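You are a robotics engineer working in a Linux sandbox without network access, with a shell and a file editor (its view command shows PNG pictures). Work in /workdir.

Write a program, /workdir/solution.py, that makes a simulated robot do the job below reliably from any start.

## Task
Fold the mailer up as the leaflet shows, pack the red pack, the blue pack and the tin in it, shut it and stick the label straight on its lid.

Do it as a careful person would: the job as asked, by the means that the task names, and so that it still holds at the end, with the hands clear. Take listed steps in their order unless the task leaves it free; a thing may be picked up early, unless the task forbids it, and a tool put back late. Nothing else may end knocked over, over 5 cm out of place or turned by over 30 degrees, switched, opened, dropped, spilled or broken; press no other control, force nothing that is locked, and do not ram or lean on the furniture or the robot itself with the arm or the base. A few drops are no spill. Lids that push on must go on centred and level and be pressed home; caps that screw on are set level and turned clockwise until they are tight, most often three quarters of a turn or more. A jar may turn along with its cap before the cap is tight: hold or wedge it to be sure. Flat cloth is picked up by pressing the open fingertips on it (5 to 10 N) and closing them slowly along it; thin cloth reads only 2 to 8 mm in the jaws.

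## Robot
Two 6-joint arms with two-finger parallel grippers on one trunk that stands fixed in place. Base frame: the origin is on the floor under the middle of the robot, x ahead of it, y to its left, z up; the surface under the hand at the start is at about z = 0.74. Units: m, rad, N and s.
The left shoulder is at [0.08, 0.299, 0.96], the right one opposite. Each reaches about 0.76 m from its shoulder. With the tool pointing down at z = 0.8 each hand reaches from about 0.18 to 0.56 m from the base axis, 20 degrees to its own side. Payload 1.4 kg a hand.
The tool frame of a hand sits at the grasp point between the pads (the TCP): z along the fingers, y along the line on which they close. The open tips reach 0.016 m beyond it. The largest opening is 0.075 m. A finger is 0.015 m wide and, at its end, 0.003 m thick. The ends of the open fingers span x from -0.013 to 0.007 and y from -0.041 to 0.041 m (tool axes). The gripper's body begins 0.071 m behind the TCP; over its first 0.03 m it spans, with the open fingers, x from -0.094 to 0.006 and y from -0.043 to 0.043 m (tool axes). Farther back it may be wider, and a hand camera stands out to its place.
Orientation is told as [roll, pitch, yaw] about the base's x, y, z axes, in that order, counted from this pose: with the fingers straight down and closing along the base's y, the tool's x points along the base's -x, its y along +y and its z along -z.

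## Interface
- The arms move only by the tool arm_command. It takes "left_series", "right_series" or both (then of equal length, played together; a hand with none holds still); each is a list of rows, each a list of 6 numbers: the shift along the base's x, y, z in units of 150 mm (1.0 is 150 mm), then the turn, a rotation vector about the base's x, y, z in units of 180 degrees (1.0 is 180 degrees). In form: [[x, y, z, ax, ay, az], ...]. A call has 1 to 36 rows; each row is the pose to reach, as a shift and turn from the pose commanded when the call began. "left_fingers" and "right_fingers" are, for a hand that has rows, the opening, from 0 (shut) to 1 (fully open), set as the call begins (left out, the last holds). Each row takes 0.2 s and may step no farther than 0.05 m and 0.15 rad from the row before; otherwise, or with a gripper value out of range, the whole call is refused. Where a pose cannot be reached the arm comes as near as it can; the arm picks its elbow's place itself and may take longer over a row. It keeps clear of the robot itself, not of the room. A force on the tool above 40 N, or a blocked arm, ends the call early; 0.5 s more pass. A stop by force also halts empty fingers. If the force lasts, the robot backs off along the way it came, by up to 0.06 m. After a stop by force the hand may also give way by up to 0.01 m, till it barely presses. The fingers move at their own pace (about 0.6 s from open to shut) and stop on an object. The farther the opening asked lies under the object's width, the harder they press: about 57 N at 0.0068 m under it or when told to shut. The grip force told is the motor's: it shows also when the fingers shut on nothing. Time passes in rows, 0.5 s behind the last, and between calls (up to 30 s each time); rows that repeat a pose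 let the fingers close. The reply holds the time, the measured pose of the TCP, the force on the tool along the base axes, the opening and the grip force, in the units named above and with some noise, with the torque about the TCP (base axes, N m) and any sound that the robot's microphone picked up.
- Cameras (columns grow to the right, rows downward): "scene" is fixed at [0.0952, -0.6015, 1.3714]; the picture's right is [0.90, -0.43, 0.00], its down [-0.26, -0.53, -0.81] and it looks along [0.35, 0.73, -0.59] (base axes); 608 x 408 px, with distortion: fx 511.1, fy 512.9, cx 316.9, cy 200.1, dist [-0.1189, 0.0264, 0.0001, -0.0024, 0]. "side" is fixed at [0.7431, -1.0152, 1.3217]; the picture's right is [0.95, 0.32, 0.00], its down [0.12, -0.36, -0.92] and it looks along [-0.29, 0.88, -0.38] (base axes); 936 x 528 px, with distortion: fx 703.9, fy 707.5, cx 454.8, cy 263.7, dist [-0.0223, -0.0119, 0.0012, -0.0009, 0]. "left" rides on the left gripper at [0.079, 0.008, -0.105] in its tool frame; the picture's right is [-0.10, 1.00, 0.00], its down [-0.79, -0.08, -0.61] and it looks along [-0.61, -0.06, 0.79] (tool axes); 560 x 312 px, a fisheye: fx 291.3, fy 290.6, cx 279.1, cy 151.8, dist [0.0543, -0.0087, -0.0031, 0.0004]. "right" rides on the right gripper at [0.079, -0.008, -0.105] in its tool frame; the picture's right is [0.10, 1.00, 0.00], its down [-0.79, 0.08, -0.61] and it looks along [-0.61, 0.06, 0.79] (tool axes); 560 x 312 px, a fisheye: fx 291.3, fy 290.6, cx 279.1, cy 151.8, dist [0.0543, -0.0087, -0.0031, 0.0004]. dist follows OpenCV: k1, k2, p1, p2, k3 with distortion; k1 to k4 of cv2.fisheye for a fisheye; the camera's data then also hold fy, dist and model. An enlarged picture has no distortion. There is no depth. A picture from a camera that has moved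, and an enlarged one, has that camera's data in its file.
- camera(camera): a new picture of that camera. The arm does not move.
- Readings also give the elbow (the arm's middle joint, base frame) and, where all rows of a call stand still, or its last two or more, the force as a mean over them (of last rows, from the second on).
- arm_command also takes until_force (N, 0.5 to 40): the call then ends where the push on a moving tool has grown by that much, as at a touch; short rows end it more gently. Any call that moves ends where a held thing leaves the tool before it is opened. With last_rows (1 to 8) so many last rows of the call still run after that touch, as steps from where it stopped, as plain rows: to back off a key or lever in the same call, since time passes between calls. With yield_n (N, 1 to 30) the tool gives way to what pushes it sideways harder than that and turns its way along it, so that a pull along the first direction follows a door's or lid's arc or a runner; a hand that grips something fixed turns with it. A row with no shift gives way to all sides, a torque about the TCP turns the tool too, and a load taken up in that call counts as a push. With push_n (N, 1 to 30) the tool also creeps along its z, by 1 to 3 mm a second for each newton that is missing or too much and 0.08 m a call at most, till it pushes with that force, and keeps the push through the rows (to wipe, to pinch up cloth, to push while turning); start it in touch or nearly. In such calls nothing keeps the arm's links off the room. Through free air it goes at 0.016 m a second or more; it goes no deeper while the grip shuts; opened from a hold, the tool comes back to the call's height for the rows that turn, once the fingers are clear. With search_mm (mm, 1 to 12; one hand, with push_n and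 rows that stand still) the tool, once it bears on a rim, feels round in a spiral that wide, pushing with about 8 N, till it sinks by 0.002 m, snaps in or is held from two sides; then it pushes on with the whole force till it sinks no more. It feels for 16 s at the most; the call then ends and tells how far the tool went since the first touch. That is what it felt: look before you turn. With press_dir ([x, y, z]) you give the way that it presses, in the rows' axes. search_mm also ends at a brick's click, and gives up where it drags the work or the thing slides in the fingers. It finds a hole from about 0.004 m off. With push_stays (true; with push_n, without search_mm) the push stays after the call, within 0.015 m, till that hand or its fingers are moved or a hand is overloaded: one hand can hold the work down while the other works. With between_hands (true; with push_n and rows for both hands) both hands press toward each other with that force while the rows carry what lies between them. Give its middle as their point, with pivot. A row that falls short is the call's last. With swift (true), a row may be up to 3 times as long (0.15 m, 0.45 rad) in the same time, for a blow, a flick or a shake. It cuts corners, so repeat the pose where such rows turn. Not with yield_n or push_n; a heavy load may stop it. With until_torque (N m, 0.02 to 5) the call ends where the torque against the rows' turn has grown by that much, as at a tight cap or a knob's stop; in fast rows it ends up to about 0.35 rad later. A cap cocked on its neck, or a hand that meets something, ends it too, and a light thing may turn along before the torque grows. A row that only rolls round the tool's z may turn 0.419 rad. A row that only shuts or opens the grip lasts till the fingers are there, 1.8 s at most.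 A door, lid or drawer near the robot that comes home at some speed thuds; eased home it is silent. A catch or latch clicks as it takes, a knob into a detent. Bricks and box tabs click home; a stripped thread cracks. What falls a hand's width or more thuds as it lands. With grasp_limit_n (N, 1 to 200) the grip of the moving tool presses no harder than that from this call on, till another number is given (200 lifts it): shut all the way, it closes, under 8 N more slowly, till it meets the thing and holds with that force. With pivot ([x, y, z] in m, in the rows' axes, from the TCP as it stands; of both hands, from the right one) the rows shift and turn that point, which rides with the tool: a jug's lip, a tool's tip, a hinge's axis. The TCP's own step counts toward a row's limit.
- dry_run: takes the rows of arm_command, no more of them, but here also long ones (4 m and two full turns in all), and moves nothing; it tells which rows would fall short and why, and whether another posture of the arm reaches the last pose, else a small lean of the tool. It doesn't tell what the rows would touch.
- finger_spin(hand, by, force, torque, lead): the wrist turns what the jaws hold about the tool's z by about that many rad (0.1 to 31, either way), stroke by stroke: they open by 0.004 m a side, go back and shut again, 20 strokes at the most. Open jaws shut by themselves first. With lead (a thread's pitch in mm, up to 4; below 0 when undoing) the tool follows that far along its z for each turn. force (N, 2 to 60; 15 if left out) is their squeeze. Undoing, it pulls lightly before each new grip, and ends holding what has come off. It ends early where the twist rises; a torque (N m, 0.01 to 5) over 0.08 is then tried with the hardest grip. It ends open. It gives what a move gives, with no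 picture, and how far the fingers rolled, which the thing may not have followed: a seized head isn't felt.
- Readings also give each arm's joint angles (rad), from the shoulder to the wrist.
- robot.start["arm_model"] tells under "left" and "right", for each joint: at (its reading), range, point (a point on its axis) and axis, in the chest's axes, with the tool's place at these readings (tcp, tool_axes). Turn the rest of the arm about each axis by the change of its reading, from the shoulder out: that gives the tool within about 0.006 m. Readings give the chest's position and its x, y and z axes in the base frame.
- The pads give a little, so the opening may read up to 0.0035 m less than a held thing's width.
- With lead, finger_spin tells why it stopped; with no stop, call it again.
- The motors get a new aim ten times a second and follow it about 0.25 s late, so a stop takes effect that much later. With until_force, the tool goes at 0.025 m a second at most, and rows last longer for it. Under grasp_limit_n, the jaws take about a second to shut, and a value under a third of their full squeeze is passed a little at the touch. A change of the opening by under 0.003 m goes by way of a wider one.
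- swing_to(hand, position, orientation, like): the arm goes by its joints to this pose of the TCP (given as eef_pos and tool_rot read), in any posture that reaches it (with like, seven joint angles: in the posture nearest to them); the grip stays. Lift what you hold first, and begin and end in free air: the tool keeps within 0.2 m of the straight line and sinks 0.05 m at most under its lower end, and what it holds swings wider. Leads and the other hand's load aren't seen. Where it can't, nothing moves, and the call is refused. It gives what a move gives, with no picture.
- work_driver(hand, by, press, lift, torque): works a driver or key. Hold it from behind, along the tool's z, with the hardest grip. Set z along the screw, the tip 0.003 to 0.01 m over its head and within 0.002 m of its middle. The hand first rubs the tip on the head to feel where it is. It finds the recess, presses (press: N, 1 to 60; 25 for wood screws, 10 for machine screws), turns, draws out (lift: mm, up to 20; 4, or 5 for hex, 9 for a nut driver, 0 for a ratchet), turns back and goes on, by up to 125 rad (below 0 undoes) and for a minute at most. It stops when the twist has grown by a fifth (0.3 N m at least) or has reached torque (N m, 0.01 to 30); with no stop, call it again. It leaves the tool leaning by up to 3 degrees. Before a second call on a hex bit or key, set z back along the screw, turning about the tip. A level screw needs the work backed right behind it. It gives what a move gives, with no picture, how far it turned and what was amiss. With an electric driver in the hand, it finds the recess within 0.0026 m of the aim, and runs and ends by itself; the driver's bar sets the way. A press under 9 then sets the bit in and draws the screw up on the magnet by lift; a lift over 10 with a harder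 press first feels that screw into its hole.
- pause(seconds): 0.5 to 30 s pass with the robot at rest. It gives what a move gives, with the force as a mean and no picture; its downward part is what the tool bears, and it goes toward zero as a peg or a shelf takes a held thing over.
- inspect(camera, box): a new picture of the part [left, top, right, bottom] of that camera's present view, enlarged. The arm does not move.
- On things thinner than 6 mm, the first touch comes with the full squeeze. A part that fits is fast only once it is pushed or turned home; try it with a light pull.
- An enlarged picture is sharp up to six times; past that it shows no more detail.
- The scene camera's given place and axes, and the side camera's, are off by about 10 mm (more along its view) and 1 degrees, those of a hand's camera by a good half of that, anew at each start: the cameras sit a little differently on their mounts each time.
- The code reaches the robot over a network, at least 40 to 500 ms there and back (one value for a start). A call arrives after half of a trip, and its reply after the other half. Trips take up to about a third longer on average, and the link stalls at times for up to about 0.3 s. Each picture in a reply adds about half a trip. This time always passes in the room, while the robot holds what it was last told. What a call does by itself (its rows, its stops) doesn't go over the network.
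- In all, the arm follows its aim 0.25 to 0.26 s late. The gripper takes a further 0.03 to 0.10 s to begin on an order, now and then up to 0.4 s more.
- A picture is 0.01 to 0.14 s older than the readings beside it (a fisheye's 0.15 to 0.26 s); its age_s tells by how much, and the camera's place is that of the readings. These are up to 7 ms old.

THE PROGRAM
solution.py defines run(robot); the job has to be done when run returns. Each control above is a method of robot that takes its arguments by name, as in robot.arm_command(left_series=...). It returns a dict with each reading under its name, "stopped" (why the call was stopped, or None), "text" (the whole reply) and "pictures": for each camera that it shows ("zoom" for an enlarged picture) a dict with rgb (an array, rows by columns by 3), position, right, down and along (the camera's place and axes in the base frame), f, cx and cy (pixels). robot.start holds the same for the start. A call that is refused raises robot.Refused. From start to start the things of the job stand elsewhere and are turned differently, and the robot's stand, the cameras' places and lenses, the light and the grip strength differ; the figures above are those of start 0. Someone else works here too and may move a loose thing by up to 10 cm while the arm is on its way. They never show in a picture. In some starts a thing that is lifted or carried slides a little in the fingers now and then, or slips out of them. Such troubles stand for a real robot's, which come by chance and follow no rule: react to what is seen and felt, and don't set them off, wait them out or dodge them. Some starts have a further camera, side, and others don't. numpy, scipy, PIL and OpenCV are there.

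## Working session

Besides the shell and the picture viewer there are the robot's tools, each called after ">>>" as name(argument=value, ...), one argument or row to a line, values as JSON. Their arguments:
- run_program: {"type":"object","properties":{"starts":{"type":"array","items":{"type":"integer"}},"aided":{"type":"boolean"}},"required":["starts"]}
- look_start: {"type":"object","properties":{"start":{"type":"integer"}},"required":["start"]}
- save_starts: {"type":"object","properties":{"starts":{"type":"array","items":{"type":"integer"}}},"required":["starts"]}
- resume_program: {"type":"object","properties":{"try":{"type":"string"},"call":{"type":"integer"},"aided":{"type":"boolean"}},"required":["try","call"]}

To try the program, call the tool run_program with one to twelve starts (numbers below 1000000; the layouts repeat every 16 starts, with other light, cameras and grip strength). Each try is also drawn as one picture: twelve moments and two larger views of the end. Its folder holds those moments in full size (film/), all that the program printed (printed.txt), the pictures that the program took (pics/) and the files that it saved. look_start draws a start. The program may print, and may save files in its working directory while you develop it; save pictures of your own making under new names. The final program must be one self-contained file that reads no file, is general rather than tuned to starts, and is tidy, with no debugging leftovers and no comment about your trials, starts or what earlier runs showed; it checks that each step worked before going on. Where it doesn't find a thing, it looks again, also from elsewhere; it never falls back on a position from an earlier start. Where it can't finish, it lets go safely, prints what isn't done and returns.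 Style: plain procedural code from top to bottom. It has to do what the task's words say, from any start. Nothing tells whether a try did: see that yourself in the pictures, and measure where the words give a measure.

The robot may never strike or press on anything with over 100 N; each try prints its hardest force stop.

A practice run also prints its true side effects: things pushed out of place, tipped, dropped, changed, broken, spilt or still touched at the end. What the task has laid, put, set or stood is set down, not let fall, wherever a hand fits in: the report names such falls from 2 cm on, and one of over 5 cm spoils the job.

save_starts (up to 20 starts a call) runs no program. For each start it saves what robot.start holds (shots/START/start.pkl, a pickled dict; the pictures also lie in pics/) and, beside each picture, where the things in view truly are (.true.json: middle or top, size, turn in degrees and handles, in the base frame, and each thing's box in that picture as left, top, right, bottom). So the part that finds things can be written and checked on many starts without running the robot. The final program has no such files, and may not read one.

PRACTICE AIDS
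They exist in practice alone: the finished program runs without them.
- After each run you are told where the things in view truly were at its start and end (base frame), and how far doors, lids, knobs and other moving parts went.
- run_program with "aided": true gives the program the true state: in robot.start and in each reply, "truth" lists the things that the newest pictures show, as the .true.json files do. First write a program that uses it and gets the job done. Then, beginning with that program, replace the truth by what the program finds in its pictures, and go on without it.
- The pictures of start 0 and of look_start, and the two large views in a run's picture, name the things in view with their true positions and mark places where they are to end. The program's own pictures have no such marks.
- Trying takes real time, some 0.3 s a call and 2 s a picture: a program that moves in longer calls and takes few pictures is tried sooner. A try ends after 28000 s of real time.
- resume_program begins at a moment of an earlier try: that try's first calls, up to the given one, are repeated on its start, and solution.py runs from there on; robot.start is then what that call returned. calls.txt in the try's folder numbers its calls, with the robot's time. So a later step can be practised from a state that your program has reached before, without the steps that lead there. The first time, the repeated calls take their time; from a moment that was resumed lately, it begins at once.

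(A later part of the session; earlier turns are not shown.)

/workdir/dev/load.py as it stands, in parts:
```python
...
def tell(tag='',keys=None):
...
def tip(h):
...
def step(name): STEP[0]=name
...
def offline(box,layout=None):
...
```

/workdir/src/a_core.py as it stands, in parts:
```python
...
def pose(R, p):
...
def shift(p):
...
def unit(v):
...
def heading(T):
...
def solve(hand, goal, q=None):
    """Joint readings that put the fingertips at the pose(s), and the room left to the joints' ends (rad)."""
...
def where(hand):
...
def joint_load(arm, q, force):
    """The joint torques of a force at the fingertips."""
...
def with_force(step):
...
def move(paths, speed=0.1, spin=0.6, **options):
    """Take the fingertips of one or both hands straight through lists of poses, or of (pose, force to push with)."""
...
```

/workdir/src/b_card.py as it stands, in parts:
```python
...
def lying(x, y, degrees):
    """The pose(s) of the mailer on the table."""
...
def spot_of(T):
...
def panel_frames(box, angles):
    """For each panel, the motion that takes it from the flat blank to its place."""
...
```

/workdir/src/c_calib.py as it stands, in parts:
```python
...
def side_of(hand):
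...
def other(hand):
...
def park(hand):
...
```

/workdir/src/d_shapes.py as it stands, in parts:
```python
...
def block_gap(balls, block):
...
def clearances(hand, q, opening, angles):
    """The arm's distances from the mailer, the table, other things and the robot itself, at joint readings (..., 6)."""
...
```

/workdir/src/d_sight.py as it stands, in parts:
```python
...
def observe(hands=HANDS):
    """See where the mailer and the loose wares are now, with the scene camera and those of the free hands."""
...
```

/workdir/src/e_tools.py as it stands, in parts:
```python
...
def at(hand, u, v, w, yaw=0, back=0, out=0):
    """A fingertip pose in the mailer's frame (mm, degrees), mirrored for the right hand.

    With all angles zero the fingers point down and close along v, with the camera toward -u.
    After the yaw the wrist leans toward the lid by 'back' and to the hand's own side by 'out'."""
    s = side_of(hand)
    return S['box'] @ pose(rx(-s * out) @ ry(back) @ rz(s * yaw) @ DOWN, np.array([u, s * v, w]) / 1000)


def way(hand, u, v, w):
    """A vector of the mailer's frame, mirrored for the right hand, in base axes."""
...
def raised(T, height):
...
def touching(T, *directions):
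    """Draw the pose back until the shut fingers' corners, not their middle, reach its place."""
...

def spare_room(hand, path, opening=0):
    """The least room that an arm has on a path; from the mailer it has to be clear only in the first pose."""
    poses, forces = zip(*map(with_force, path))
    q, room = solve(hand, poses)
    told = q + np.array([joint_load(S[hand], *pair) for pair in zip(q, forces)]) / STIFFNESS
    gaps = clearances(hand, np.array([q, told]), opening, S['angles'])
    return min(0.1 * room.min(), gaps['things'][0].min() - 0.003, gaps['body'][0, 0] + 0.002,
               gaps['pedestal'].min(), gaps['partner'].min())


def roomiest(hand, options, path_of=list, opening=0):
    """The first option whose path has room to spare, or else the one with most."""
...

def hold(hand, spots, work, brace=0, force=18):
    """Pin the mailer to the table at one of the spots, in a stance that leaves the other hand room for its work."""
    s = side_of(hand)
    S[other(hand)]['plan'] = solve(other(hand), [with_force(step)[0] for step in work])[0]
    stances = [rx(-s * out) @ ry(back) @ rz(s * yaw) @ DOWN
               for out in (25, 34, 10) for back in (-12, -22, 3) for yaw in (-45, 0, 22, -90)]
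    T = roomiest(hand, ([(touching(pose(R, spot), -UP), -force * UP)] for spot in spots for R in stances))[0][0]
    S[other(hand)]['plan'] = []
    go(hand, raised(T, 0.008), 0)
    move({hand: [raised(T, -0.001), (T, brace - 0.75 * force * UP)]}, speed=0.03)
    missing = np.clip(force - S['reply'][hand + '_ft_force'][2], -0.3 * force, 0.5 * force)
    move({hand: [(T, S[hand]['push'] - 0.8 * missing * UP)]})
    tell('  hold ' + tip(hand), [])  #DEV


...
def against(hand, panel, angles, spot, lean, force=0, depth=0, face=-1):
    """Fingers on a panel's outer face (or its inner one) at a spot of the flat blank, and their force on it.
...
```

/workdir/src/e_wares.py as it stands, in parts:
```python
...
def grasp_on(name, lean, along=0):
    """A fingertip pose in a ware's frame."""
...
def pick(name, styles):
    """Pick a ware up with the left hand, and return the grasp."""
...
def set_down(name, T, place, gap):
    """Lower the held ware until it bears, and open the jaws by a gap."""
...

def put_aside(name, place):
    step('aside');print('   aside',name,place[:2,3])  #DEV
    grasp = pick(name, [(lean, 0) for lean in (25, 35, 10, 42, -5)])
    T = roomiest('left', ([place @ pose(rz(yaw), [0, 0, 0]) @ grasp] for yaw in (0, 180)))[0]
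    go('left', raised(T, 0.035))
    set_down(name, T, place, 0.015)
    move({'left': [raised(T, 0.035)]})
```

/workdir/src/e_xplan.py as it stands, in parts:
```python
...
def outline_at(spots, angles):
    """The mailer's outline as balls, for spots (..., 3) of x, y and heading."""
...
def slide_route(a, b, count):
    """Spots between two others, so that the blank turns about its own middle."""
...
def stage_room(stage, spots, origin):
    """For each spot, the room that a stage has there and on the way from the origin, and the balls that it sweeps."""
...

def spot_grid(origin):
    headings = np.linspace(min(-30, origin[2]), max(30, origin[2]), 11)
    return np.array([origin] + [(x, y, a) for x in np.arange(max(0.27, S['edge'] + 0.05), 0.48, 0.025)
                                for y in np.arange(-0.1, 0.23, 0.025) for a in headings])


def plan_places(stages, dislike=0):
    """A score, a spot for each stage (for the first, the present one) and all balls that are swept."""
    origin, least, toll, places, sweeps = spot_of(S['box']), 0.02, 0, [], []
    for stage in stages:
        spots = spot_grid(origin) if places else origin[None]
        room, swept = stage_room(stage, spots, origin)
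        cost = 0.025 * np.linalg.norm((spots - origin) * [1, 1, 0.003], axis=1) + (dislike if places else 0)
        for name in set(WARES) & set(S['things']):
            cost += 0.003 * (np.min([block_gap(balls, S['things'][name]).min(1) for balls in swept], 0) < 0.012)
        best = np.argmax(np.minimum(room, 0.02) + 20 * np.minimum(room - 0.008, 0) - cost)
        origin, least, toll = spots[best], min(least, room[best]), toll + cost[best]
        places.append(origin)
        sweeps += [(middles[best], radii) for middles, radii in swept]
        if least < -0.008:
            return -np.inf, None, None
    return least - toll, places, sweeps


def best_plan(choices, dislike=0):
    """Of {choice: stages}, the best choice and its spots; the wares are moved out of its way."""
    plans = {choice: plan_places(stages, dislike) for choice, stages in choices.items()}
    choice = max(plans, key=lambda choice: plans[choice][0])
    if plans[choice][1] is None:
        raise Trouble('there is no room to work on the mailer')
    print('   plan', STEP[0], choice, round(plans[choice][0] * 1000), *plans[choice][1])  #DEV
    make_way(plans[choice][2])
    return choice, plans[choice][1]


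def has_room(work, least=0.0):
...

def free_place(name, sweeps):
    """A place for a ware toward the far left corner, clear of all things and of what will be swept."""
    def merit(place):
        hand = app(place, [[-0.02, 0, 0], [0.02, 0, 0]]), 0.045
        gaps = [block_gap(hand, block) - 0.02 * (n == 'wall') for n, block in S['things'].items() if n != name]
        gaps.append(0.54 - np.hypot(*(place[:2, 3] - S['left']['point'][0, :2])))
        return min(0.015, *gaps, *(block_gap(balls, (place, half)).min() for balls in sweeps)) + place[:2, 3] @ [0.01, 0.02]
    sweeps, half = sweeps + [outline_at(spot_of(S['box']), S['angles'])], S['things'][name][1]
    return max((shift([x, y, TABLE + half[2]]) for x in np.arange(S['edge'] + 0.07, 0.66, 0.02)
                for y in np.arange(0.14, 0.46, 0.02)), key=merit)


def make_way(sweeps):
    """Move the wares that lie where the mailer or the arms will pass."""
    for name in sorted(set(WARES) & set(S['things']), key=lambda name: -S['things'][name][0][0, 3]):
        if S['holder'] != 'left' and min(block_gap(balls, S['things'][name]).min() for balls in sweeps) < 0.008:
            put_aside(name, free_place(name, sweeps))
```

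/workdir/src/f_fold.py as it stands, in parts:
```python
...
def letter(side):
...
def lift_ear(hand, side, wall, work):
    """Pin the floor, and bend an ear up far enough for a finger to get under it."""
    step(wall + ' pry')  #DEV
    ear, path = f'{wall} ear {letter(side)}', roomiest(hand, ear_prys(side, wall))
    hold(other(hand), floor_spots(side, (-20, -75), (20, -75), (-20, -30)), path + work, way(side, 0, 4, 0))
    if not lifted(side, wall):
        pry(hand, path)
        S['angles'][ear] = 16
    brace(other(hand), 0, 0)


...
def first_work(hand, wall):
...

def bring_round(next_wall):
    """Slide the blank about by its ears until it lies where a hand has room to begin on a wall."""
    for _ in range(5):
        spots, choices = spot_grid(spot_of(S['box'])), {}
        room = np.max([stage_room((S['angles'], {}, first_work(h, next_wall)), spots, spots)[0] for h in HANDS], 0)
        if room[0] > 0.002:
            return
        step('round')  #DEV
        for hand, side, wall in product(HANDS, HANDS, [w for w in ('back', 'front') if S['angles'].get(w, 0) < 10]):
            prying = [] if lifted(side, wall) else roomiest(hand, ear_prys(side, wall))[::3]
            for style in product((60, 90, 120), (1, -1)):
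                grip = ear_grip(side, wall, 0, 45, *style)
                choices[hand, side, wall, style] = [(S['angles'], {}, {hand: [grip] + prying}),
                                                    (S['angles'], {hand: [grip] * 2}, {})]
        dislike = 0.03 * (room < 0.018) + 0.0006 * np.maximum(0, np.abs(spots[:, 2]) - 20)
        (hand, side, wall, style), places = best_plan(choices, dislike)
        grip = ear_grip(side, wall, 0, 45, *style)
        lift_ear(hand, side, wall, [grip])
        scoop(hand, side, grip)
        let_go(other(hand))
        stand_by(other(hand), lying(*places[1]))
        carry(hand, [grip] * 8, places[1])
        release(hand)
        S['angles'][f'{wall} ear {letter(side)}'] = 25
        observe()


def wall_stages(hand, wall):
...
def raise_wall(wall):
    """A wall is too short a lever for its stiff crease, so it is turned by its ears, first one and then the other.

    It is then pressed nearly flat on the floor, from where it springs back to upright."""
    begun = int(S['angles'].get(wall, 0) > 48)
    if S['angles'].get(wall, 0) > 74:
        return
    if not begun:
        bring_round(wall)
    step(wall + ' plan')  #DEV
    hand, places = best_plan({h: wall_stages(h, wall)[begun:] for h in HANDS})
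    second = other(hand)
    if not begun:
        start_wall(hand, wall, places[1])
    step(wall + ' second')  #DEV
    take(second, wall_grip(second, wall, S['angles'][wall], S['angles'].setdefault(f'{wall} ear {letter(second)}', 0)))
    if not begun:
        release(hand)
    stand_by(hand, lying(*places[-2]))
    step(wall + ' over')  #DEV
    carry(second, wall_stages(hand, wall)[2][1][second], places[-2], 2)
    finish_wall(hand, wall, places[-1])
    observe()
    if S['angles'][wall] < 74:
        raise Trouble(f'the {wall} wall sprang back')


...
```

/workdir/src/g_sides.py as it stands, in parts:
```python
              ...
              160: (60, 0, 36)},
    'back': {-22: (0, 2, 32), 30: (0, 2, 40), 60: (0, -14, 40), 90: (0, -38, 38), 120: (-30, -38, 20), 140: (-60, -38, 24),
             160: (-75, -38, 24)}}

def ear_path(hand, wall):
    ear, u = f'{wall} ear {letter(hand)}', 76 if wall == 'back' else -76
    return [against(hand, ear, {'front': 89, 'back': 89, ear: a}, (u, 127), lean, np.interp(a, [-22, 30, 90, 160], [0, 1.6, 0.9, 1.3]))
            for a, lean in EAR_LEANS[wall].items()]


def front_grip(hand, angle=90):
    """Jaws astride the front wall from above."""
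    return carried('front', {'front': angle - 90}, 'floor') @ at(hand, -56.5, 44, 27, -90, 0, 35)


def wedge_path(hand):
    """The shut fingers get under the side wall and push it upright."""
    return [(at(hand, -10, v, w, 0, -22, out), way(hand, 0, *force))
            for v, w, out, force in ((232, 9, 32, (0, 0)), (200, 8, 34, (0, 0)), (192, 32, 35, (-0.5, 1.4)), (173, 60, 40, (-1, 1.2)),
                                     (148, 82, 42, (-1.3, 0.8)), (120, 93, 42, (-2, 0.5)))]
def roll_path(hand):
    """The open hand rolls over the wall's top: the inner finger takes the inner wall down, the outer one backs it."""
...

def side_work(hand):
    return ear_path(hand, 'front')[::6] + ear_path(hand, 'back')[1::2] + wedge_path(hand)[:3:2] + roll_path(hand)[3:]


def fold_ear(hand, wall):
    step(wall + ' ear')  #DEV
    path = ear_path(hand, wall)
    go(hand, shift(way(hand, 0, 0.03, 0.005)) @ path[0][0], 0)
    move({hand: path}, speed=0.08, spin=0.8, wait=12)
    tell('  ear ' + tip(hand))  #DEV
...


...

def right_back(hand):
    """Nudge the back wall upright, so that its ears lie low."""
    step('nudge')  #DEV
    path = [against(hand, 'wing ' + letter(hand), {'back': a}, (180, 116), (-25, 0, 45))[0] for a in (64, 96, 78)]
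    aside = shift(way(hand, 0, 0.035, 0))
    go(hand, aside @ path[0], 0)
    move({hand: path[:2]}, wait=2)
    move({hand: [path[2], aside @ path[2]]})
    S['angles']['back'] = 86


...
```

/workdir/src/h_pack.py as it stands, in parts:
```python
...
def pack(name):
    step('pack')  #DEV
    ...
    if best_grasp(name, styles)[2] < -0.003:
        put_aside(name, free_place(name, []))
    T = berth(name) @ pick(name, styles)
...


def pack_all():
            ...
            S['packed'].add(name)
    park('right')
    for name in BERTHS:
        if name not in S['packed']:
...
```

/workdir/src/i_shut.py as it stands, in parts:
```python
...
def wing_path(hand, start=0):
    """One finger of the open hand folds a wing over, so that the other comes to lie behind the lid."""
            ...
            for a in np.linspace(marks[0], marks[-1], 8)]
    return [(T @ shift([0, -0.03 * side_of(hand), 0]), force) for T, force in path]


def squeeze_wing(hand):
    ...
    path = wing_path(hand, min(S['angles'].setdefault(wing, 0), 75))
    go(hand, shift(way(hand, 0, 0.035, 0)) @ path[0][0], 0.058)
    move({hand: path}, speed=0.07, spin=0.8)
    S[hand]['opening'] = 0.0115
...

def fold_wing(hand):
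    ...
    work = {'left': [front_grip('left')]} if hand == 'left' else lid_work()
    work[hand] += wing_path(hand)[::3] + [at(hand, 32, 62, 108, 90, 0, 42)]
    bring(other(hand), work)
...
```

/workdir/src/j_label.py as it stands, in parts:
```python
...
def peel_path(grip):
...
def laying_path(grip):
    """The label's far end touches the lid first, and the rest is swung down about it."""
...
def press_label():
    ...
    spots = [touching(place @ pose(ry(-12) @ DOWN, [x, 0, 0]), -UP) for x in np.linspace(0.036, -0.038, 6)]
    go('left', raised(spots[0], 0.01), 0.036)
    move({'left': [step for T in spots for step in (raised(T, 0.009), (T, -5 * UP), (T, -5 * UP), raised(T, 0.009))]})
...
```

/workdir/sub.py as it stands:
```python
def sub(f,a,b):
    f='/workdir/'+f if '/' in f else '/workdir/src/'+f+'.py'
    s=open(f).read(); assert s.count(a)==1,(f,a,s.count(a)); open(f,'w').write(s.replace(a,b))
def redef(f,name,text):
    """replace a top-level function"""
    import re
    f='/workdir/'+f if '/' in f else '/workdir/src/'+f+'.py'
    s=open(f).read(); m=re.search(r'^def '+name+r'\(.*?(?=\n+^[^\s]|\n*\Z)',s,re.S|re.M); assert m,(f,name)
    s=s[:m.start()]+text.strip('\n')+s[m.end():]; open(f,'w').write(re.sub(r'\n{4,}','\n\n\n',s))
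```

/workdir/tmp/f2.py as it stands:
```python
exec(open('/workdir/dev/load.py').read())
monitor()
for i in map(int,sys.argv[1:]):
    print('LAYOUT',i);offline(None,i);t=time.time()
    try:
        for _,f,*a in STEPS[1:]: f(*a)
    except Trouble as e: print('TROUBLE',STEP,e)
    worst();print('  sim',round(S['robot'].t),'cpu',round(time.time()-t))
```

```bash
cd /workdir; python3 - <<'E'
from sub import *
sub('i_shut',"    return [(T @ shift([0, -0.03 * side_of(hand), 0]), force) for T, force in path]","    path = [(T @ shift([0, -0.03 * side_of(hand), 0]), force) for T, force in path]\n    return [shift(way(hand, 0, 0.03, 0)) @ path[0][0]] + path")
sub('i_shut',"""    go(hand, shift(way(hand, 0, 0.035, 0)) @ path[0][0], 0.058)
    move({hand: path},""","""    go(hand, path[0], 0.058)
    move({hand: path[1:]},""")
sub('i_shut',"wing_path(hand)[::3]","wing_path(hand)[::2]")
sub('j_label',"    go('left', raised(spots[0], 0.01), 0.036)","    park('right')\n    go('left', raised(spots[0], 0.01), 0.036)")
sub('e_xplan',"*plans[choice][1])  #DEV","*[(p*[100,100,1]).round().astype(int) for p in plans[choice][1]])  #DEV")
E
time ./all16 tmp/f2.py $(seq 0 15) | tr '\n' ';' | sed 's/LAYOUT/\nL/g; s/plan //g; s/ hold//g; s/right/R/g; s/left/L/g'
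```

```text
L 0; round (L, L, back, (90, 1)) 20 [35 -2 -11] [35 -3 -6]; back L 8 [35 -3 -6] [32 0 -12] [35 12 6] [40 12 -6]; aside red pack [0.44 .4 ]; front L 19 [40 12 -6] [40 10 12] [40 10 12] [40 10 12]; side L 19 [40 10 12] [40 12 0]; side R 19 [40 12 0] [40 7 0]; side roll R 20 [40 7 0] [40 7 0]; wing R 20 [40 7 0] [40 7 0]; roomiest wing R 1; wing L 7 [40 7 0] [40 -3 12]; go R 3 -3; label contrast 99; roomiest label R 1; on lid [. . -0.] 99; tight: tuck l/pedestal=-1 label r/feeder=-2 stick r/room=1; sim 700 cpu 55;
L 2; back L 16 [30 6 -7] [30 5 -12] [35 5 6] [40 5 -6]; front L 18 [40 5 -6] [40 2 6] [40 5 6] [40 5 6]; side L 20 [40 5 6] [40 5 6]; side R 20 [40 5 6] [40 5 6]; side roll R 20 [40 5 6] [40 5 6]; roomiest pack L -38; aside red pack [0.56 .4 ]; roomiest aside L -251;TROUBLE [aside] the L hand cannot reach [0.56 .4 .78]; tight: back pry l/partner=-1; sim 369 cpu 36;
L 4; round (L, L, back, (120, 1)) 18 [40 15 -28] [35 15 0]; back L 18 [35 15 0] [35 15 0] [35 15 6] [40 15 -6]; front L 18 [40 15 -6] [38 12 12] [38 12 12] [38 12 12]; side L 20 [38 12 12] [38 12 12];TROUBLE [nudge] the R hand cannot reach [0.52 . .85]; tight: back pry l/partner=-10 back pry l/tin=6 back first l/room=2 back first l/blue pack=8; sim 231 cpu 21;
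L 6; round (R, R, back, (120, 1)) 19 [29 4 35] [30 5 15]; back L 16 [30 5 15] [32 5 6] [40 7 6] [42 7 0]; front R 18 [42 7 0] [42 0 -6] [42 0 0] [42 0 0]; side L 17 [42 0 0] [42 12 -6]; side R 19 [42 12 -6] [40 7 0]; side roll R 20 [40 7 0] [40 7 0]; roomiest pack L -16; aside blue pack [0.38 .4 ]; wing R 20 [40 7 0] [40 7 0]; roomiest wing R -10; wing L 7 [40 7 0] [40 -3 12]; go R 3 -3; label contrast 99; roomiest label R -10; on lid [. . -0.] 99; tight: nudge l/leaflet=1 nudge r/leaflet=-1 back pry r/partner=-1 back second r/feeder=-22 back over r/feeder=4 back ear r/leaflet=-8 tuck l/pedestal=-1 label r/pedestal=-8 label r/feeder=-8; sim 712 cpu 62;
L 8; round (R, L, front, (90, 1)) -43 [49 -2 140] [47 7 72]; aside tin [0.56 .42]; aside blue pack [0.44 .42]; aside red pack [0.36 .34];TROUBLE [front pry] the R hand cannot reach [.46 -0.19 .76]; tight: ; sim 75 cpu 12;
L 10; back L 18 [36 7 8] [35 7 6] [35 7 6] [40 7 -6]; front L 18 [40 7 -6] [40 5 6] [40 5 -6] [40 5 -6]; side L 20 [40 5 -6] [40 5 -6]; side R 20 [40 5 -6] [40 5 -6];TROUBLE [nudge] the L hand cannot reach [0.53 .19 .85]; tight: back first l/blue pack=4 back ear r/feeder=-2; sim 302 cpu 35;
L 12; back L 13 [35 4 16] [31 7 0] [33 10 6] [38 -3 -18]; front L 15 [38 -3 -18] [38 2 6] [36 5 -12] [36 2 -6]; side L 14 [36 2 -6] [38 12 0]; aside blue pack [0.56 .4 ]; side R 19 [38 12 0] [38 7 0]; side roll R 20 [38 7 0] [38 7 0]; wing R 20 [38 7 0] [38 7 0]; roomiest wing R 1; wing L 10 [38 7 0] [41 -3 12]; go R 3 -3; label contrast 99; roomiest label R 1; on lid [. . -0.] 99; tight: back first l/blue pack=4 crease r/room=0 tuck l/pedestal=2 tuck r/feeder=7 label r/room=1 label r/feeder=-4; sim 673 cpu 45;
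L 14; round (L, L, back, (120, 1)) 18 [40 4 -24] [36 2 -6]; back L 8 [36 2 -6] [31 5 -18] [33 10 6] [38 12 -12]; aside tin [0.5 .42]; front L 18 [38 12 -12] [38 12 12] [38 12 12] [38 12 12]; side L 19 [38 12 12] [38 15 12];TROUBLE [back ear] the R hand cannot reach [0.49 .02 .77]; tight: back pry l/partner=-22 front second l/room=2; sim 223 cpu 37;
L 1; back L 5 [29 -8 -17] [30 -3 -24] [42 10 -12] [42 10 -12]; aside red pack [0.56 .4 ]; front L 9 [42 10 -12] [40 10 12] [40 10 6] [40 10 6]; aside blue pack [0.42 .4 ]; side L 20 [40 10 6] [40 10 0]; side R 19 [40 10 0] [40 7 0]; side roll R 20 [40 7 0] [40 7 0]; go L 3 -2; roomiest pack L -5; aside tin [0.56 .4 ]; roomiest aside L -2; roomiest aside L -251;TROUBLE [aside] the L hand cannot reach [0.56 .4 .78]; tight: aside l/pedestal=-1 back pry l/partner=-11 back ear r/leaflet=-5 nudge l/leaflet=4; sim 435 cpu 47;
L 3; back R 13 [28 5 -17] [30 5 6] [40 2 6] [42 5 0]; front R 19 [42 5 0] [40 2 0] [40 2 0] [40 2 0]; side L 17 [40 2 0] [40 12 0]; side R 19 [40 12 0] [40 7 6]; side roll R 20 [40 7 6] [40 7 6]; go L 4 -8; roomiest pack L -3; aside blue pack [0.56 .4 ]; roomiest aside L -4; go L 3 -1; wing R 20 [40 7 6] [40 7 6]; roomiest wing R -13; wing L 7 [40 7 6] [40 -3 12]; go R 3 -3; label contrast 99; roomiest label R -13; on lid [. . -0.] 99; tight: aside l/room=0 back first r/feeder=-3 back ear r/leaflet=-9 nudge r/leaflet=3 tuck l/pedestal=-1 label r/pedestal=-22 label r/room=1 label r/feeder=-8; sim 674 cpu 54;
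L 5; round (L, L, back, (90, 1)) 19 [37 -4 -16] [35 -5 -6]; back L 7 [35 -5 -6] [32 -3 -24] [35 7 6] [37 7 -18]; aside blue pack [0.57 .4 ]; front L 18 [37 7 -18] [40 5 6] [40 5 6] [40 5 0]; side L 18 [40 5 0] [40 10 -6]; side R 19 [40 10 -6] [40 7 -6];TROUBLE [nudge] the L hand cannot reach [0.53 .21 .85]; tight: back pry l/partner=-6 back first l/tin=8; sim 352 cpu 38;
L 7; round (L, L, back, (120, 1)) 18 [41 12 -15] [37 10 0]; back L 15 [37 10 0] [32 15 6] [34 15 12] [45 10 12]; front L 10 [45 10 12] [47 15 24] [47 12 -12] [47 12 -18]; aside red pack [0.4 .44]; side L 15 [47 12 -18] [47 17 -6]; aside blue pack [0.56 .44];TROUBLE [back ear] the R hand cannot reach [0.53 .02 .77]; tight: back pry l/partner=-2; sim 236 cpu 39;
L 9; round (L, R, front, (90, 1)) -36 [47 4 -132] [46 15 -19]; aside blue pack [0.57 .42]; aside tin [0.43 .42]; aside red pack [0.41 .34]; round (L, L, back, (120, 1)) 13 [46 15 -19] [41 0 -18]; aside red pack [0.41 .34]; back R 18 [41 0 -18] [38 -3 0] [38 -3 0] [41 -3 0]; front L 19 [41 -3 0] [38 -3 0] [38 -3 0] [38 -3 0];TROUBLE [front second] the R hand cannot reach [.33 -0.17 .81]; tight: front pry l/pedestal=-5 front pry l/partner=0 front pry l/room=0 back pry l/partner=-28; sim 288 cpu 33;
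L 11; back L -21 [47 1 64] [43 10 -2] [46 15 12] [46 15 12]; aside blue pack [0.5 .42]; aside red pack [0.36 .42]; front L -9 [46 15 12] [43 15 30] [38 22 12] [38 22 18]; aside red pack [0.54 .32]; side L 18 [38 22 18] [38 22 6];TROUBLE [back ear] the R hand cannot reach [0.47 .08 .77]; tight: front second l/wall=3 front second r/room=0 aside l/pedestal=0 back pry r/feeder=-5 back first r/feeder=3; sim 216 cpu 21;
L 13; round (L, L, back, (120, 1)) 6 [46 0 -18] [42 2 6]; aside red pack [0.45 .42]; back L 16 [42 2 6] [39 12 6] [39 12 6] [42 15 0]; front L 16 [42 15 0] [39 5 6] [39 10 0] [39 10 0]; side L 19 [39 10 0] [39 15 0]; side R 18 [39 15 0] [42 10 12]; side roll R 20 [42 10 12] [42 10 12]; go L 4 -6; wing R 20 [42 10 12] [42 10 12]; roomiest wing R 1; wing L 8 [42 10 12] [42 0 12]; go R 3 -3; label contrast 99; roomiest label R 1; on lid [. . -0.] 99; tight: back pry l/partner=-16 front first l/wall=5 label r/feeder=-2 stick r/room=0; sim 691 cpu 35;
L 15; round (R, R, back, (90, -1)) -34 [48 12 -116] [41 12 -28]; roomiest back pry L -10;TROUBLE [back pry] the R hand cannot reach [0.3 .11 .76]; tight: back pry l/partner=-3 back pry r/partner=-8; sim 28 cpu 16;
real	5m4.537s
user	9m33.537s
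sys	0m9.264s
```

```bash
cd /workdir; grep -l -i "drag\|slid" runs/*/printed.txt | tr '\n' ' '; grep -l "def drag\|def slide\|def shove" -r runs/*/ bak tmp --include=*.py | tr '\n' ' '
```

```text
runs/026_start12/printed.txt runs/031_start12/printed.txt runs/032_start12/printed.txt runs/036_start12/printed.txt runs/037_start12/printed.txt runs/038_start12/printed.txt runs/039_start12/printed.txt runs/040_start12/printed.txt runs/041_start12/printed.txt runs/042_start12/printed.txt runs/043_start12/printed.txt runs/044_start12/printed.txt runs/061_start12/printed.txt runs/033_start12/solution.py bak/f_fold_planW.py bak/src_0140/e_xplan.py bak/src_0200/e_xplan.py bak/src_0045/f_fold.py bak/src_0430/e_xplan.py 
```

```bash
cd /workdir; cat runs/033_start12/solution.py | head -50; ./log 30 033 | cut -c1-220
```

```text
exec(open('/workdir/dev/load.py').read())
def run(robot):
    dev(robot,'007_start12','cal');true_things(shot(12)[1].values());S['angles']={};observe()
    def drag(h,tag,T,N,op=0):
        hold(h,[T],N,opening=op);T=aimed(h);F=S[h]['push'];B=inv(S['box']);o=[]
        for d in (0,10,20,30,40,50,20,0,-20,-30,-40,-50):
            move({h:[(shift(way('left',0,d/1000*(.4+N/25),0))@T,F)]},speed=.03)
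            f=B[:3,:3]@S['reply'][h+'_ft_force'];M=truth_state(S['robot'].truth)[0]
            o.append('%.0f/%.0f:%.1f/%.0f'%(app(B,where(h)[:3,3])[1]*1000-app(B,T[:3,3])[1]*1000,app(B,M[:3,3])[1]*1000,f[1],f[2]))
        print(tag,N,*o);move({h:[(where(h),-2*UP)]});let_go(h)
    global tell
    tell=lambda *a:None
    try:
        drag('left','free flat',at('left',0,0,1.5),8)
        drag('left','free flat',at('left',0,0,1.5),18)
        drag('left','free tilt open',at('left',0,0,1.5,0,-20),18,.075)
        go('left',at('left',0,120,100))
        hold('right',[at('right',0,75,1.5,0,0,25)],28)
        drag('left','held flat',at('left',0,90,1.5),4)
        drag('left','held flat',at('left',0,90,1.5),10)
        drag('left','held tilt',at('left',0,90,1.5,0,-20),10)
        drag('left','held side',at('left',0,90,1.5,0,0,30),10)
    except Trouble as e: print('TROUBLE',e);snap()
    worst()
observe box d(-2 3 0.6) {}
free flat 8 -1/3:-0.7/8 0/3:-2.9/6 1/3:-3.3/4 5/6:-4.4/6 12/11:-3.8/4 17/14:-3.7/5 16/15:1.8/7 15/15:4.4/9 12/12:5.1/10 7/8:5.6/8 1/4:3.8/8 -4/2:5.0/8
free flat 18 1/2:-0.8/19 1/2:-3.2/15 1/2:-4.8/15 2/2:-5.9/14 8/6:-6.3/14 16/15:-7.1/14 14/15:-0.1/18 14/15:1.6/21 13/15:5.0/22 13/15:4.8/21 13/15:6.4/21 13/15:7.2/21
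free tilt open 18 1/15:0.7/17 -0/15:-4.5/15 1/15:-5.0/15 3/15:-5.4/13 6/16:-6.4/12 15/22:-5.1/12 13/22:-0.7/17 12/22:5.2/20 11/22:8.5/24 11/22:10.1/24 10/22:9.6/25 9/22:9.2/26
held flat 4 -0/22:0.6/5 0/22:-3.1/3 2/22:-2.0/2 6/22:-2.7/1 11/22:-2.3/1 15/22:-2.1/2 14/22:2.4/5 14/22:3.7/5 7/22:3.7/5 2/22:4.2/4 -6/22:3.3/4 -11/22:3.0/4
held flat 10 0/22:-1.1/11 1/22:-1.7/9 1/22:-3.8/8 1/22:-5.7/7 7/22:-5.4/6 14/22:-4.5/5 12/22:0.5/11 11/22:2.6/11 12/22:6.1/12 11/22:5.7/13 11/22:7.2/13 11/22:8.8/13
held tilt 10 1/22:1.8/11 1/22:-1.6/8 1/22:-3.3/9 2/22:-4.3/5 5/22:-4.1/5 14/22:-3.6/4 13/22:1.0/12 12/22:3.6/13 12/22:5.9/16 12/22:6.1/16 12/22:6.6/16 12/22:7.9/15
 [call 174] {stopped:stopped in row 3 (left hand):the force on the tool passed its limit at 43 N (the readings are from after the stop); the commanded pose is now the measured one stops so far:1 the hardest at 43 N stopp
TROUBLE the arm stopped (stopped in row 3 (left hand):the force on the tool passed its limit at 43 N (the readings are from after the stop); the commanded pose is now the measured one)
 tight:/pedestal=-3
04:41
```

```bash
cd /workdir; python3 - <<'E'
from sub import *
redef('e_tools','spare_room','''
def postures_on(hand, path):
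    """The joint readings on a path, those that are commanded to give its forces, and the room to the joints' ends."""
    poses, forces = zip(*map(with_force, path))
    q, room = solve(hand, poses)
    return q, q + np.array([joint_load(S[hand], *pair) for pair in zip(q, forces)]) / STIFFNESS, room


def spare_room(hand, path, opening=0):
    """The least room that an arm has on a path; from the mailer it has to be clear only in the first pose."""
    q, told, room = postures_on(hand, path)
    gaps = clearances(hand, np.array([q, told]), opening, S['angles'])
    return min(0.1 * room.min(), gaps['things'][0].min() - 0.003, gaps['body'][0, 0] + 0.002,
               gaps['pedestal'].min(), gaps['partner'].min())
''')
sub('e_tools','''def hold(hand, spots''','''def stances(hand):
    s = side_of(hand)
    return [rx(-s * out) @ ry(back) @ rz(s * yaw) @ DOWN for out in (25, 34, 10) for back in (-12, -22, 3) for yaw in (-45, 0, 22, -90)]


def hold(hand, spots''')
sub('e_tools','''    s = side_of(hand)
    S[other(hand)]['plan'] = solve(other(hand), [with_force(step)[0] for step in work])[0]
    stances = [rx(-s * out) @ ry(back) @ rz(s * yaw) @ DOWN
               for out in (25, 34, 10) for back in (-12, -22, 3) for yaw in (-45, 0, 22, -90)]
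''','''    S[other(hand)]['plan'] = np.concatenate(postures_on(other(hand), work)[:2])
''')
sub('e_tools',"for R in stances))[0][0]","for R in stances(hand)))[0][0]")
sub('f_fold',"path + work, way(","path[::3] + work, way(")
redef('f_fold','bring_round','''
def drag_path(hand, route):
    """A finger's way on the blank along a route, as far out on the hand's own side as there is room."""
    frames, s = panel_frames(np.eye(4), S['angles']), side_of(hand)
    spots = [app(frames[name], slab.mean(0) + HALF * UP) for name, slab in SLABS.items() if not name.startswith('top')]
    tracks = [(route @ [*spot, 1])[:, :3] for spot in spots if spot[2] < 0.004]
    tracks.sort(key=lambda track: (track[:, 0].min() < S['edge'] + 0.02) - (s * (track - route[:, :3, 3])[:, 1]).min())
    poses = roomiest(hand, ([touching(pose(R, p), -UP) for p in track] for track in tracks[:5] for R in stances(hand)[::-1]),
                     lambda poses: poses[::3])
    return list(zip(poses, 1.8 * unit(np.gradient(np.array(poses)[:, :3, 3], axis=0)) - 5 * UP))


def drag(goal):
    """Slide the blank to a spot under a finger of each hand."""
    here, paths = spot_of(S['box']), {}
    route = lying(*np.r_[[here], slide_route(here, goal, 6)].T)
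    for hand in HANDS:
        paths[hand] = drag_path(hand, route)
        go(hand, raised(paths[hand][0][0], 0.01), 0)
    move({hand: [(path[0][0], -5 * UP)] for hand, path in paths.items()}, speed=0.03)
    move(paths, speed=0.06)
    S['box'] = route[-1]
    tell('  dragged ' + tip('left') + tip('right'))  #DEV
    move({hand: [(where(hand), -3 * UP), raised(where(hand), 0.03)] for hand in HANDS})


def bring_round(wall):
    """Slide and turn the blank until it lies where there is room for all the work on a wall."""
    step('round')  #DEV
    here, best = spot_of(S['box']), (-np.inf, None, None, None)
    spots = spot_grid(here)
    for hand in HANDS:
        rooms, sweeps = zip(*(stage_room((angles, {}, {h: ride.get(h, [])[::2] + work.get(h, []) for h in {*ride, *work}}), spots, origin)
                              for (angles, ride, work), origin in zip(wall_stages(hand, wall), (here, spots, spots))))
        merit = sum(map(worth, rooms)) / 3 + worth(rooms[0]) - bother(spots, here, sum(sweeps, []))
        merit[0] += 0.008
        index = merit.argmax()
        best = max(best, (merit[index], hand, spots[index], [(m[index], r) for m, r in sum(sweeps, [])]), key=lambda entry: entry[0])
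    _, hand, goal, sweeps = best
    print('   round', hand, round(best[0] * 1000), here * [100, 100, 1], goal * [100, 100, 1])  #DEV
    for _ in range(5):
        here = spot_of(S['box'])
        if np.linalg.norm((goal - here) / [0.03, 0.03, 8]) < 1 and has_room(first_work(hand, wall), 0.002) or (goal == here).all():
            return
        make_way(sweeps)
        step('round')  #DEV
        drag(slide_route(here, goal, 1 + int(abs(goal[2] - here[2]) / 70))[0])
        observe()
''')
sub('f_fold',"    if not begun:\n        bring_round(wall)","    if not begun and (wall == 'back' or not has_room(first_work('left', wall), 0.002)):\n        bring_round(wall)")
redef('e_xplan','spot_grid','''
def spot_grid(origin):
    return np.array([origin] + [(x, y, a) for x in np.arange(max(0.29, S['edge'] + 0.045), 0.47, 0.02)
                                for y in np.arange(-0.1, 0.23, 0.025) for a in range(-24, 25, 6)])


def worth(room):
    return np.minimum(room, 0.02) + 20 * np.minimum(room - 0.008, 0)


def bother(spots, origin, swept):
    """The price of a long slide, and of each ware that has to make way."""
    hits = [np.min([block_gap(balls, S['things'][name]).min(1) for balls in swept], 0) < 0.012 for name in WARES if name in S['things']]
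    return 0.025 * np.linalg.norm((spots - origin) * [1, 1, 0.003], axis=1) + 0.003 * sum(hits)
''')
redef('e_xplan','plan_places','''
def plan_places(stages):
    """A score, a spot for each stage (for the first, the present one) and all balls that are swept."""
    origin, least, toll, places, sweeps = spot_of(S['box']), 0.02, 0, [], []
    for stage in stages:
        spots = spot_grid(origin) if places else origin[None]
        room, swept = stage_room(stage, spots, origin)
        cost = bother(spots, origin, swept)
        best = np.argmax(worth(room) - cost)
        origin, least, toll = spots[best], min(least, room[best]), toll + cost[best]
        places.append(origin)
        sweeps += [(middles[best], radii) for middles, radii in swept]
        if least < -0.01:
            return -np.inf, None, None
    return least - toll, places, sweeps
''')
sub('e_xplan',"def best_plan(choices, dislike=0):","def best_plan(choices):")
sub('e_xplan',"plan_places(stages, dislike) for","plan_places(stages) for")
redef('e_xplan','free_place','''
def free_place(name, grasp, sweeps):
    """A place for the held ware toward the far left corner, clear of all things and of what will be swept."""
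    def merit(place, room):
        hand = app(place, [[-0.02, 0, 0], [0.02, 0, 0]]), 0.045
        gaps = [block_gap(hand, block) - 0.02 * (n == 'wall') for n, block in S['things'].items()]
        gaps += [block_gap(balls, (place, half)).min() for balls in sweeps]
        return min(0.015, room - 0.03, *gaps) + place[:2, 3] @ [0.01, 0.02]
    sweeps, half = sweeps + [outline_at(spot_of(S['box']), S['angles'])], np.array(SIZES[name]) / 2
    places = np.array([shift([x, y, TABLE + half[2]]) for x in np.arange(S['edge'] + 0.07, 0.66, 0.02) for y in np.arange(0.14, 0.46, 0.02)])
    rooms = np.minimum(solve('left', places @ grasp)[1], solve('left', places @ grasp_on(name, 42))[1])
    return max(zip(places, rooms), key=lambda entry: merit(*entry))[0]
''')
sub('e_xplan',"put_aside(name, free_place(name, sweeps))","put_aside(name, sweeps)")
sub('h_pack',"put_aside(name, free_place(name, []))","put_aside(name, [])")
redef('e_wares','put_aside','''
def put_aside(name, sweeps):
    step('aside')  #DEV
    grasp = pick(name, [(lean, 0) for lean in (25, 35, 10, 42, -5)])
    place = free_place(name, grasp, sweeps)
    print('   aside', name, place[:2, 3])  #DEV
    go('left', raised(place @ grasp, 0.035))
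    set_down(name, place @ grasp, place, 0.015)
    move({'left': [raised(place @ grasp, 0.035)]})
''')
redef('g_sides','ear_path','''
def ear_path(hand, wall):
    ear, u = f'{wall} ear {letter(hand)}', 76 if wall == 'back' else -76
    path = [against(hand, ear, {'front': 89, 'back': 89, ear: a}, (u, 127), lean, np.interp(a, [-22, 30, 90, 160], [0, 1.6, 0.9, 1.3]))
            for a, lean in EAR_LEANS[wall].items()]
    return [shift(way(hand, 0, 0.02, 0.005)) @ path[0][0]] + path


def nudge_path(hand):
    """A finger behind a wing nudges the back wall upright, so that its ears lie low."""
    path = [against(hand, 'wing ' + letter(hand), {'back': a}, (175, 112), (-25, back, 45))[0]
            for a, back in ((min(S['angles']['back'], 84) - 12, -10), (96, 0), (78, -8))]
    aside = shift(way(hand, 0, 0.03, 0))
    return [aside @ path[0], *path, aside @ path[2]]
''')
redef('g_sides','side_work','''
def side_work(hand):
    return ear_path(hand, 'front')[::7] + ear_path(hand, 'back')[::2] + nudge_path(hand)[:1] + wedge_path(hand)[:3:2] + roll_path(hand)[3:]
''')
sub('g_sides',"""    go(hand, shift(way(hand, 0, 0.03, 0.005)) @ path[0][0], 0)
    move({hand: path},""","""    go(hand, path[0], 0)
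    move({hand: path[1:]},""")
redef('g_sides','right_back','''
def right_back(hand):
    step('nudge')  #DEV
    path = nudge_path(hand)
    go(hand, path[0], 0)
    move({hand: path[1:3] + path[2:3] * 4 + path[3:]})
    S['angles']['back'] = 86
''')
sub('g_sides',"'back': {-22: (0, 2, 32),","'back': {-22: (0, -3, 35),")
E
cat > tmp/l3.py <<'E'
exec(open('/workdir/dev/load.py').read())
for i in (3,6,11,15,9):
    offline((.4,-.03,12),i);S['angles']=dict(back=90,lid=90,tuck=90,front=90,**{f'{n} {s}':90 for n in SIDE+('wing',) for s in 'LR'});R=[]
    for bend,slant,camera in product((45,52,60,68,75),range(-30,91,15),(-1,1)):
        M=ry(bend)@rz(180+slant);w,b=M[:,0],camera*M[:,1];g=pose(np.c_[b,np.cross(b,w),-w],[-0.026,-0.0002*slant,0.007])
        q,_,room=postures_on('right',peel_path(g));c=clearances('right',q,np.array(.03),S['angles']);c0=clearances('right',q,0,S['angles'])
        q2,_,room2=postures_on('right',laying_path(g));c2=clearances('right',q2,0,S['angles'])
        m=min(room.min()*100,c['pedestal'][:2].min()*1000,c0['pedestal'].min()*1000)
        if m>-3 and room2.min()>-.03: R.append(f"({bend} {slant} {camera}):{m:.0f}/{c['things'].min()*1000:.0f}/{room2.min()*100:.0f}")
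    print(i,round(heading(S['label'])),*R[:22])
E
python3 tmp/l3.py; time ./all16 tmp/f2.py 8 15 9 11 | tr '\n' ';' | sed 's/LAYOUT/\nL/g; s/plan //g; s/ hold//g; s/right/R/g; s/left/L/g'
```

```text
3 15
6 13 (75 60 -1):-1/-4/48
11 -29 (45 -30 1):0/-7/62 (45 -15 1):4/-6/79 (52 -30 1):2/-5/65 (52 -15 1):20/-4/88 (52 0 1):4/-4/84 (60 -30 1):2/-4/49 (60 -15 1):34/-3/86 (60 0 1):19/-3/97 (60 15 1):-3/-3/77 (68 -30 1):1/-3/33 (68 -15 1):31/-2/67 (68 0 1):34/-1/92 (68 15 1):10/-2/92 (68 45 1):-3/-3/73 (75 -30 1):-2/-1/17 (75 -15 1):27/0/50 (75 0 1):47/1/74 (75 15 1):21/0/92 (75 30 1):1/-1/84 (75 45 1):1/-2/75
15 38 (45 0 -1):5/-5/10 (45 15 -1):25/-6/26 (45 30 -1):3/-7/37 (52 0 -1):19/-4/9 (52 15 -1):39/-4/24 (52 30 -1):4/-5/36 (60 0 -1):36/-3/8 (60 15 -1):36/-3/23 (60 30 -1):4/-4/35 (68 0 -1):51/-1/9 (68 15 -1):32/-2/23 (68 30 -1):2/-3/35 (75 0 -1):55/1/10 (75 15 -1):28/0/23 (75 30 -1):-1/-1/35
9 38 (45 -30 1):4/-7/62 (52 -30 1):-1/-5/65

L 8; round L 28 [49.1 -2.4 140. ] [37.5 2.5 . ]; back L 18 [38 2 0] [38 2 -6] [38 2 0] [40 2 -6]; front L 18 [40 2 -6] [40 0 6] [38 2 -6] [38 2 -6]; side L 19 [38 2 -6] [38 2 6]; side R 20 [38 2 6] [40 2 6]; side roll R 20 [40 2 6] [40 2 6]; go L 4 -2; go L 4 0; wing R 20 [40 2 6] [40 2 0]; roomiest wing R 1; wing L 10 [40 2 0] [42 0 12]; go R 3 -3; label contrast 99; roomiest label R 1; on lid [. . -0.] 99; tight: round r/feeder=-7 side wedge l/red pack=8 label r/feeder=-2 stick r/room=0; sim 708 cpu 47;
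L 9; round L 21 [47.2 4.5 -132. ] [40. 2.5 . ]; aside blue pack [0.65 .42]; aside red pack [0.51 .42]; back L 17 [40 2 0] [40 2 0] [40 2 0] [40 2 -6]; front L 19 [40 2 -6] [40 2 6] [40 2 6] [40 2 6]; side L 20 [40 2 6] [40 2 6]; side R 20 [40 2 6] [40 2 6]; side roll R 20 [40 2 6] [40 2 6]; go L 3 -3; go L 4 -7; wing R 20 [40 2 6] [40 2 0]; roomiest wing R -1; wing L 10 [40 2 0] [40 -3 12]; go R 3 -3; label contrast 99; roomiest label R -40; on lid [. . -0.] 99; tight: crease r/room=1 tuck l/pedestal=0 label r/partner=-49 label r/room=0 label r/feeder=-2 stick r/partner=-44; sim 717 cpu 35;
L 15; round L 31 [47.6 12.1 -116. ] [39. 5. .]; back L 20 [39 5 0] [39 5 0] [39 5 0] [41 5 0]; front L 18 [41 5 0] [39 7 6] [39 7 6] [39 7 0]; side L 19 [39 7 0] [39 7 12]; side R 20 [39 7 12] [39 7 6]; side roll R 20 [39 7 6] [39 7 6]; go L 4 -1; wing R 20 [39 7 6] [39 7 6]; roomiest wing R 1; wing L 8 [39 7 6] [41 0 12]; go R 3 -3; label contrast 99; roomiest label R 1; on lid [. . -0.] 99; tight: side wedge l/red pack=-3 tuck l/pedestal=3 label r/pedestal=2 label r/feeder=-2 stick r/room=0; sim 686 cpu 50;
L 11; round L 8 [46.7 .8 64. ] [39. 17.5 6. ]; aside blue pack [0.5 .42]; aside red pack [0.58 .2 ]; back L 6 [39 17 6] [39 15 6] [41 17 12] [43 15 6];TROUBLE [back first] the L hand cannot reach [0.46 .33 .76]; tight: aside l/pedestal=0 round r/feeder=-2; sim 79 cpu 14;
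real	1m23.334s
user	2m24.518s
sys	0m2.851s
```

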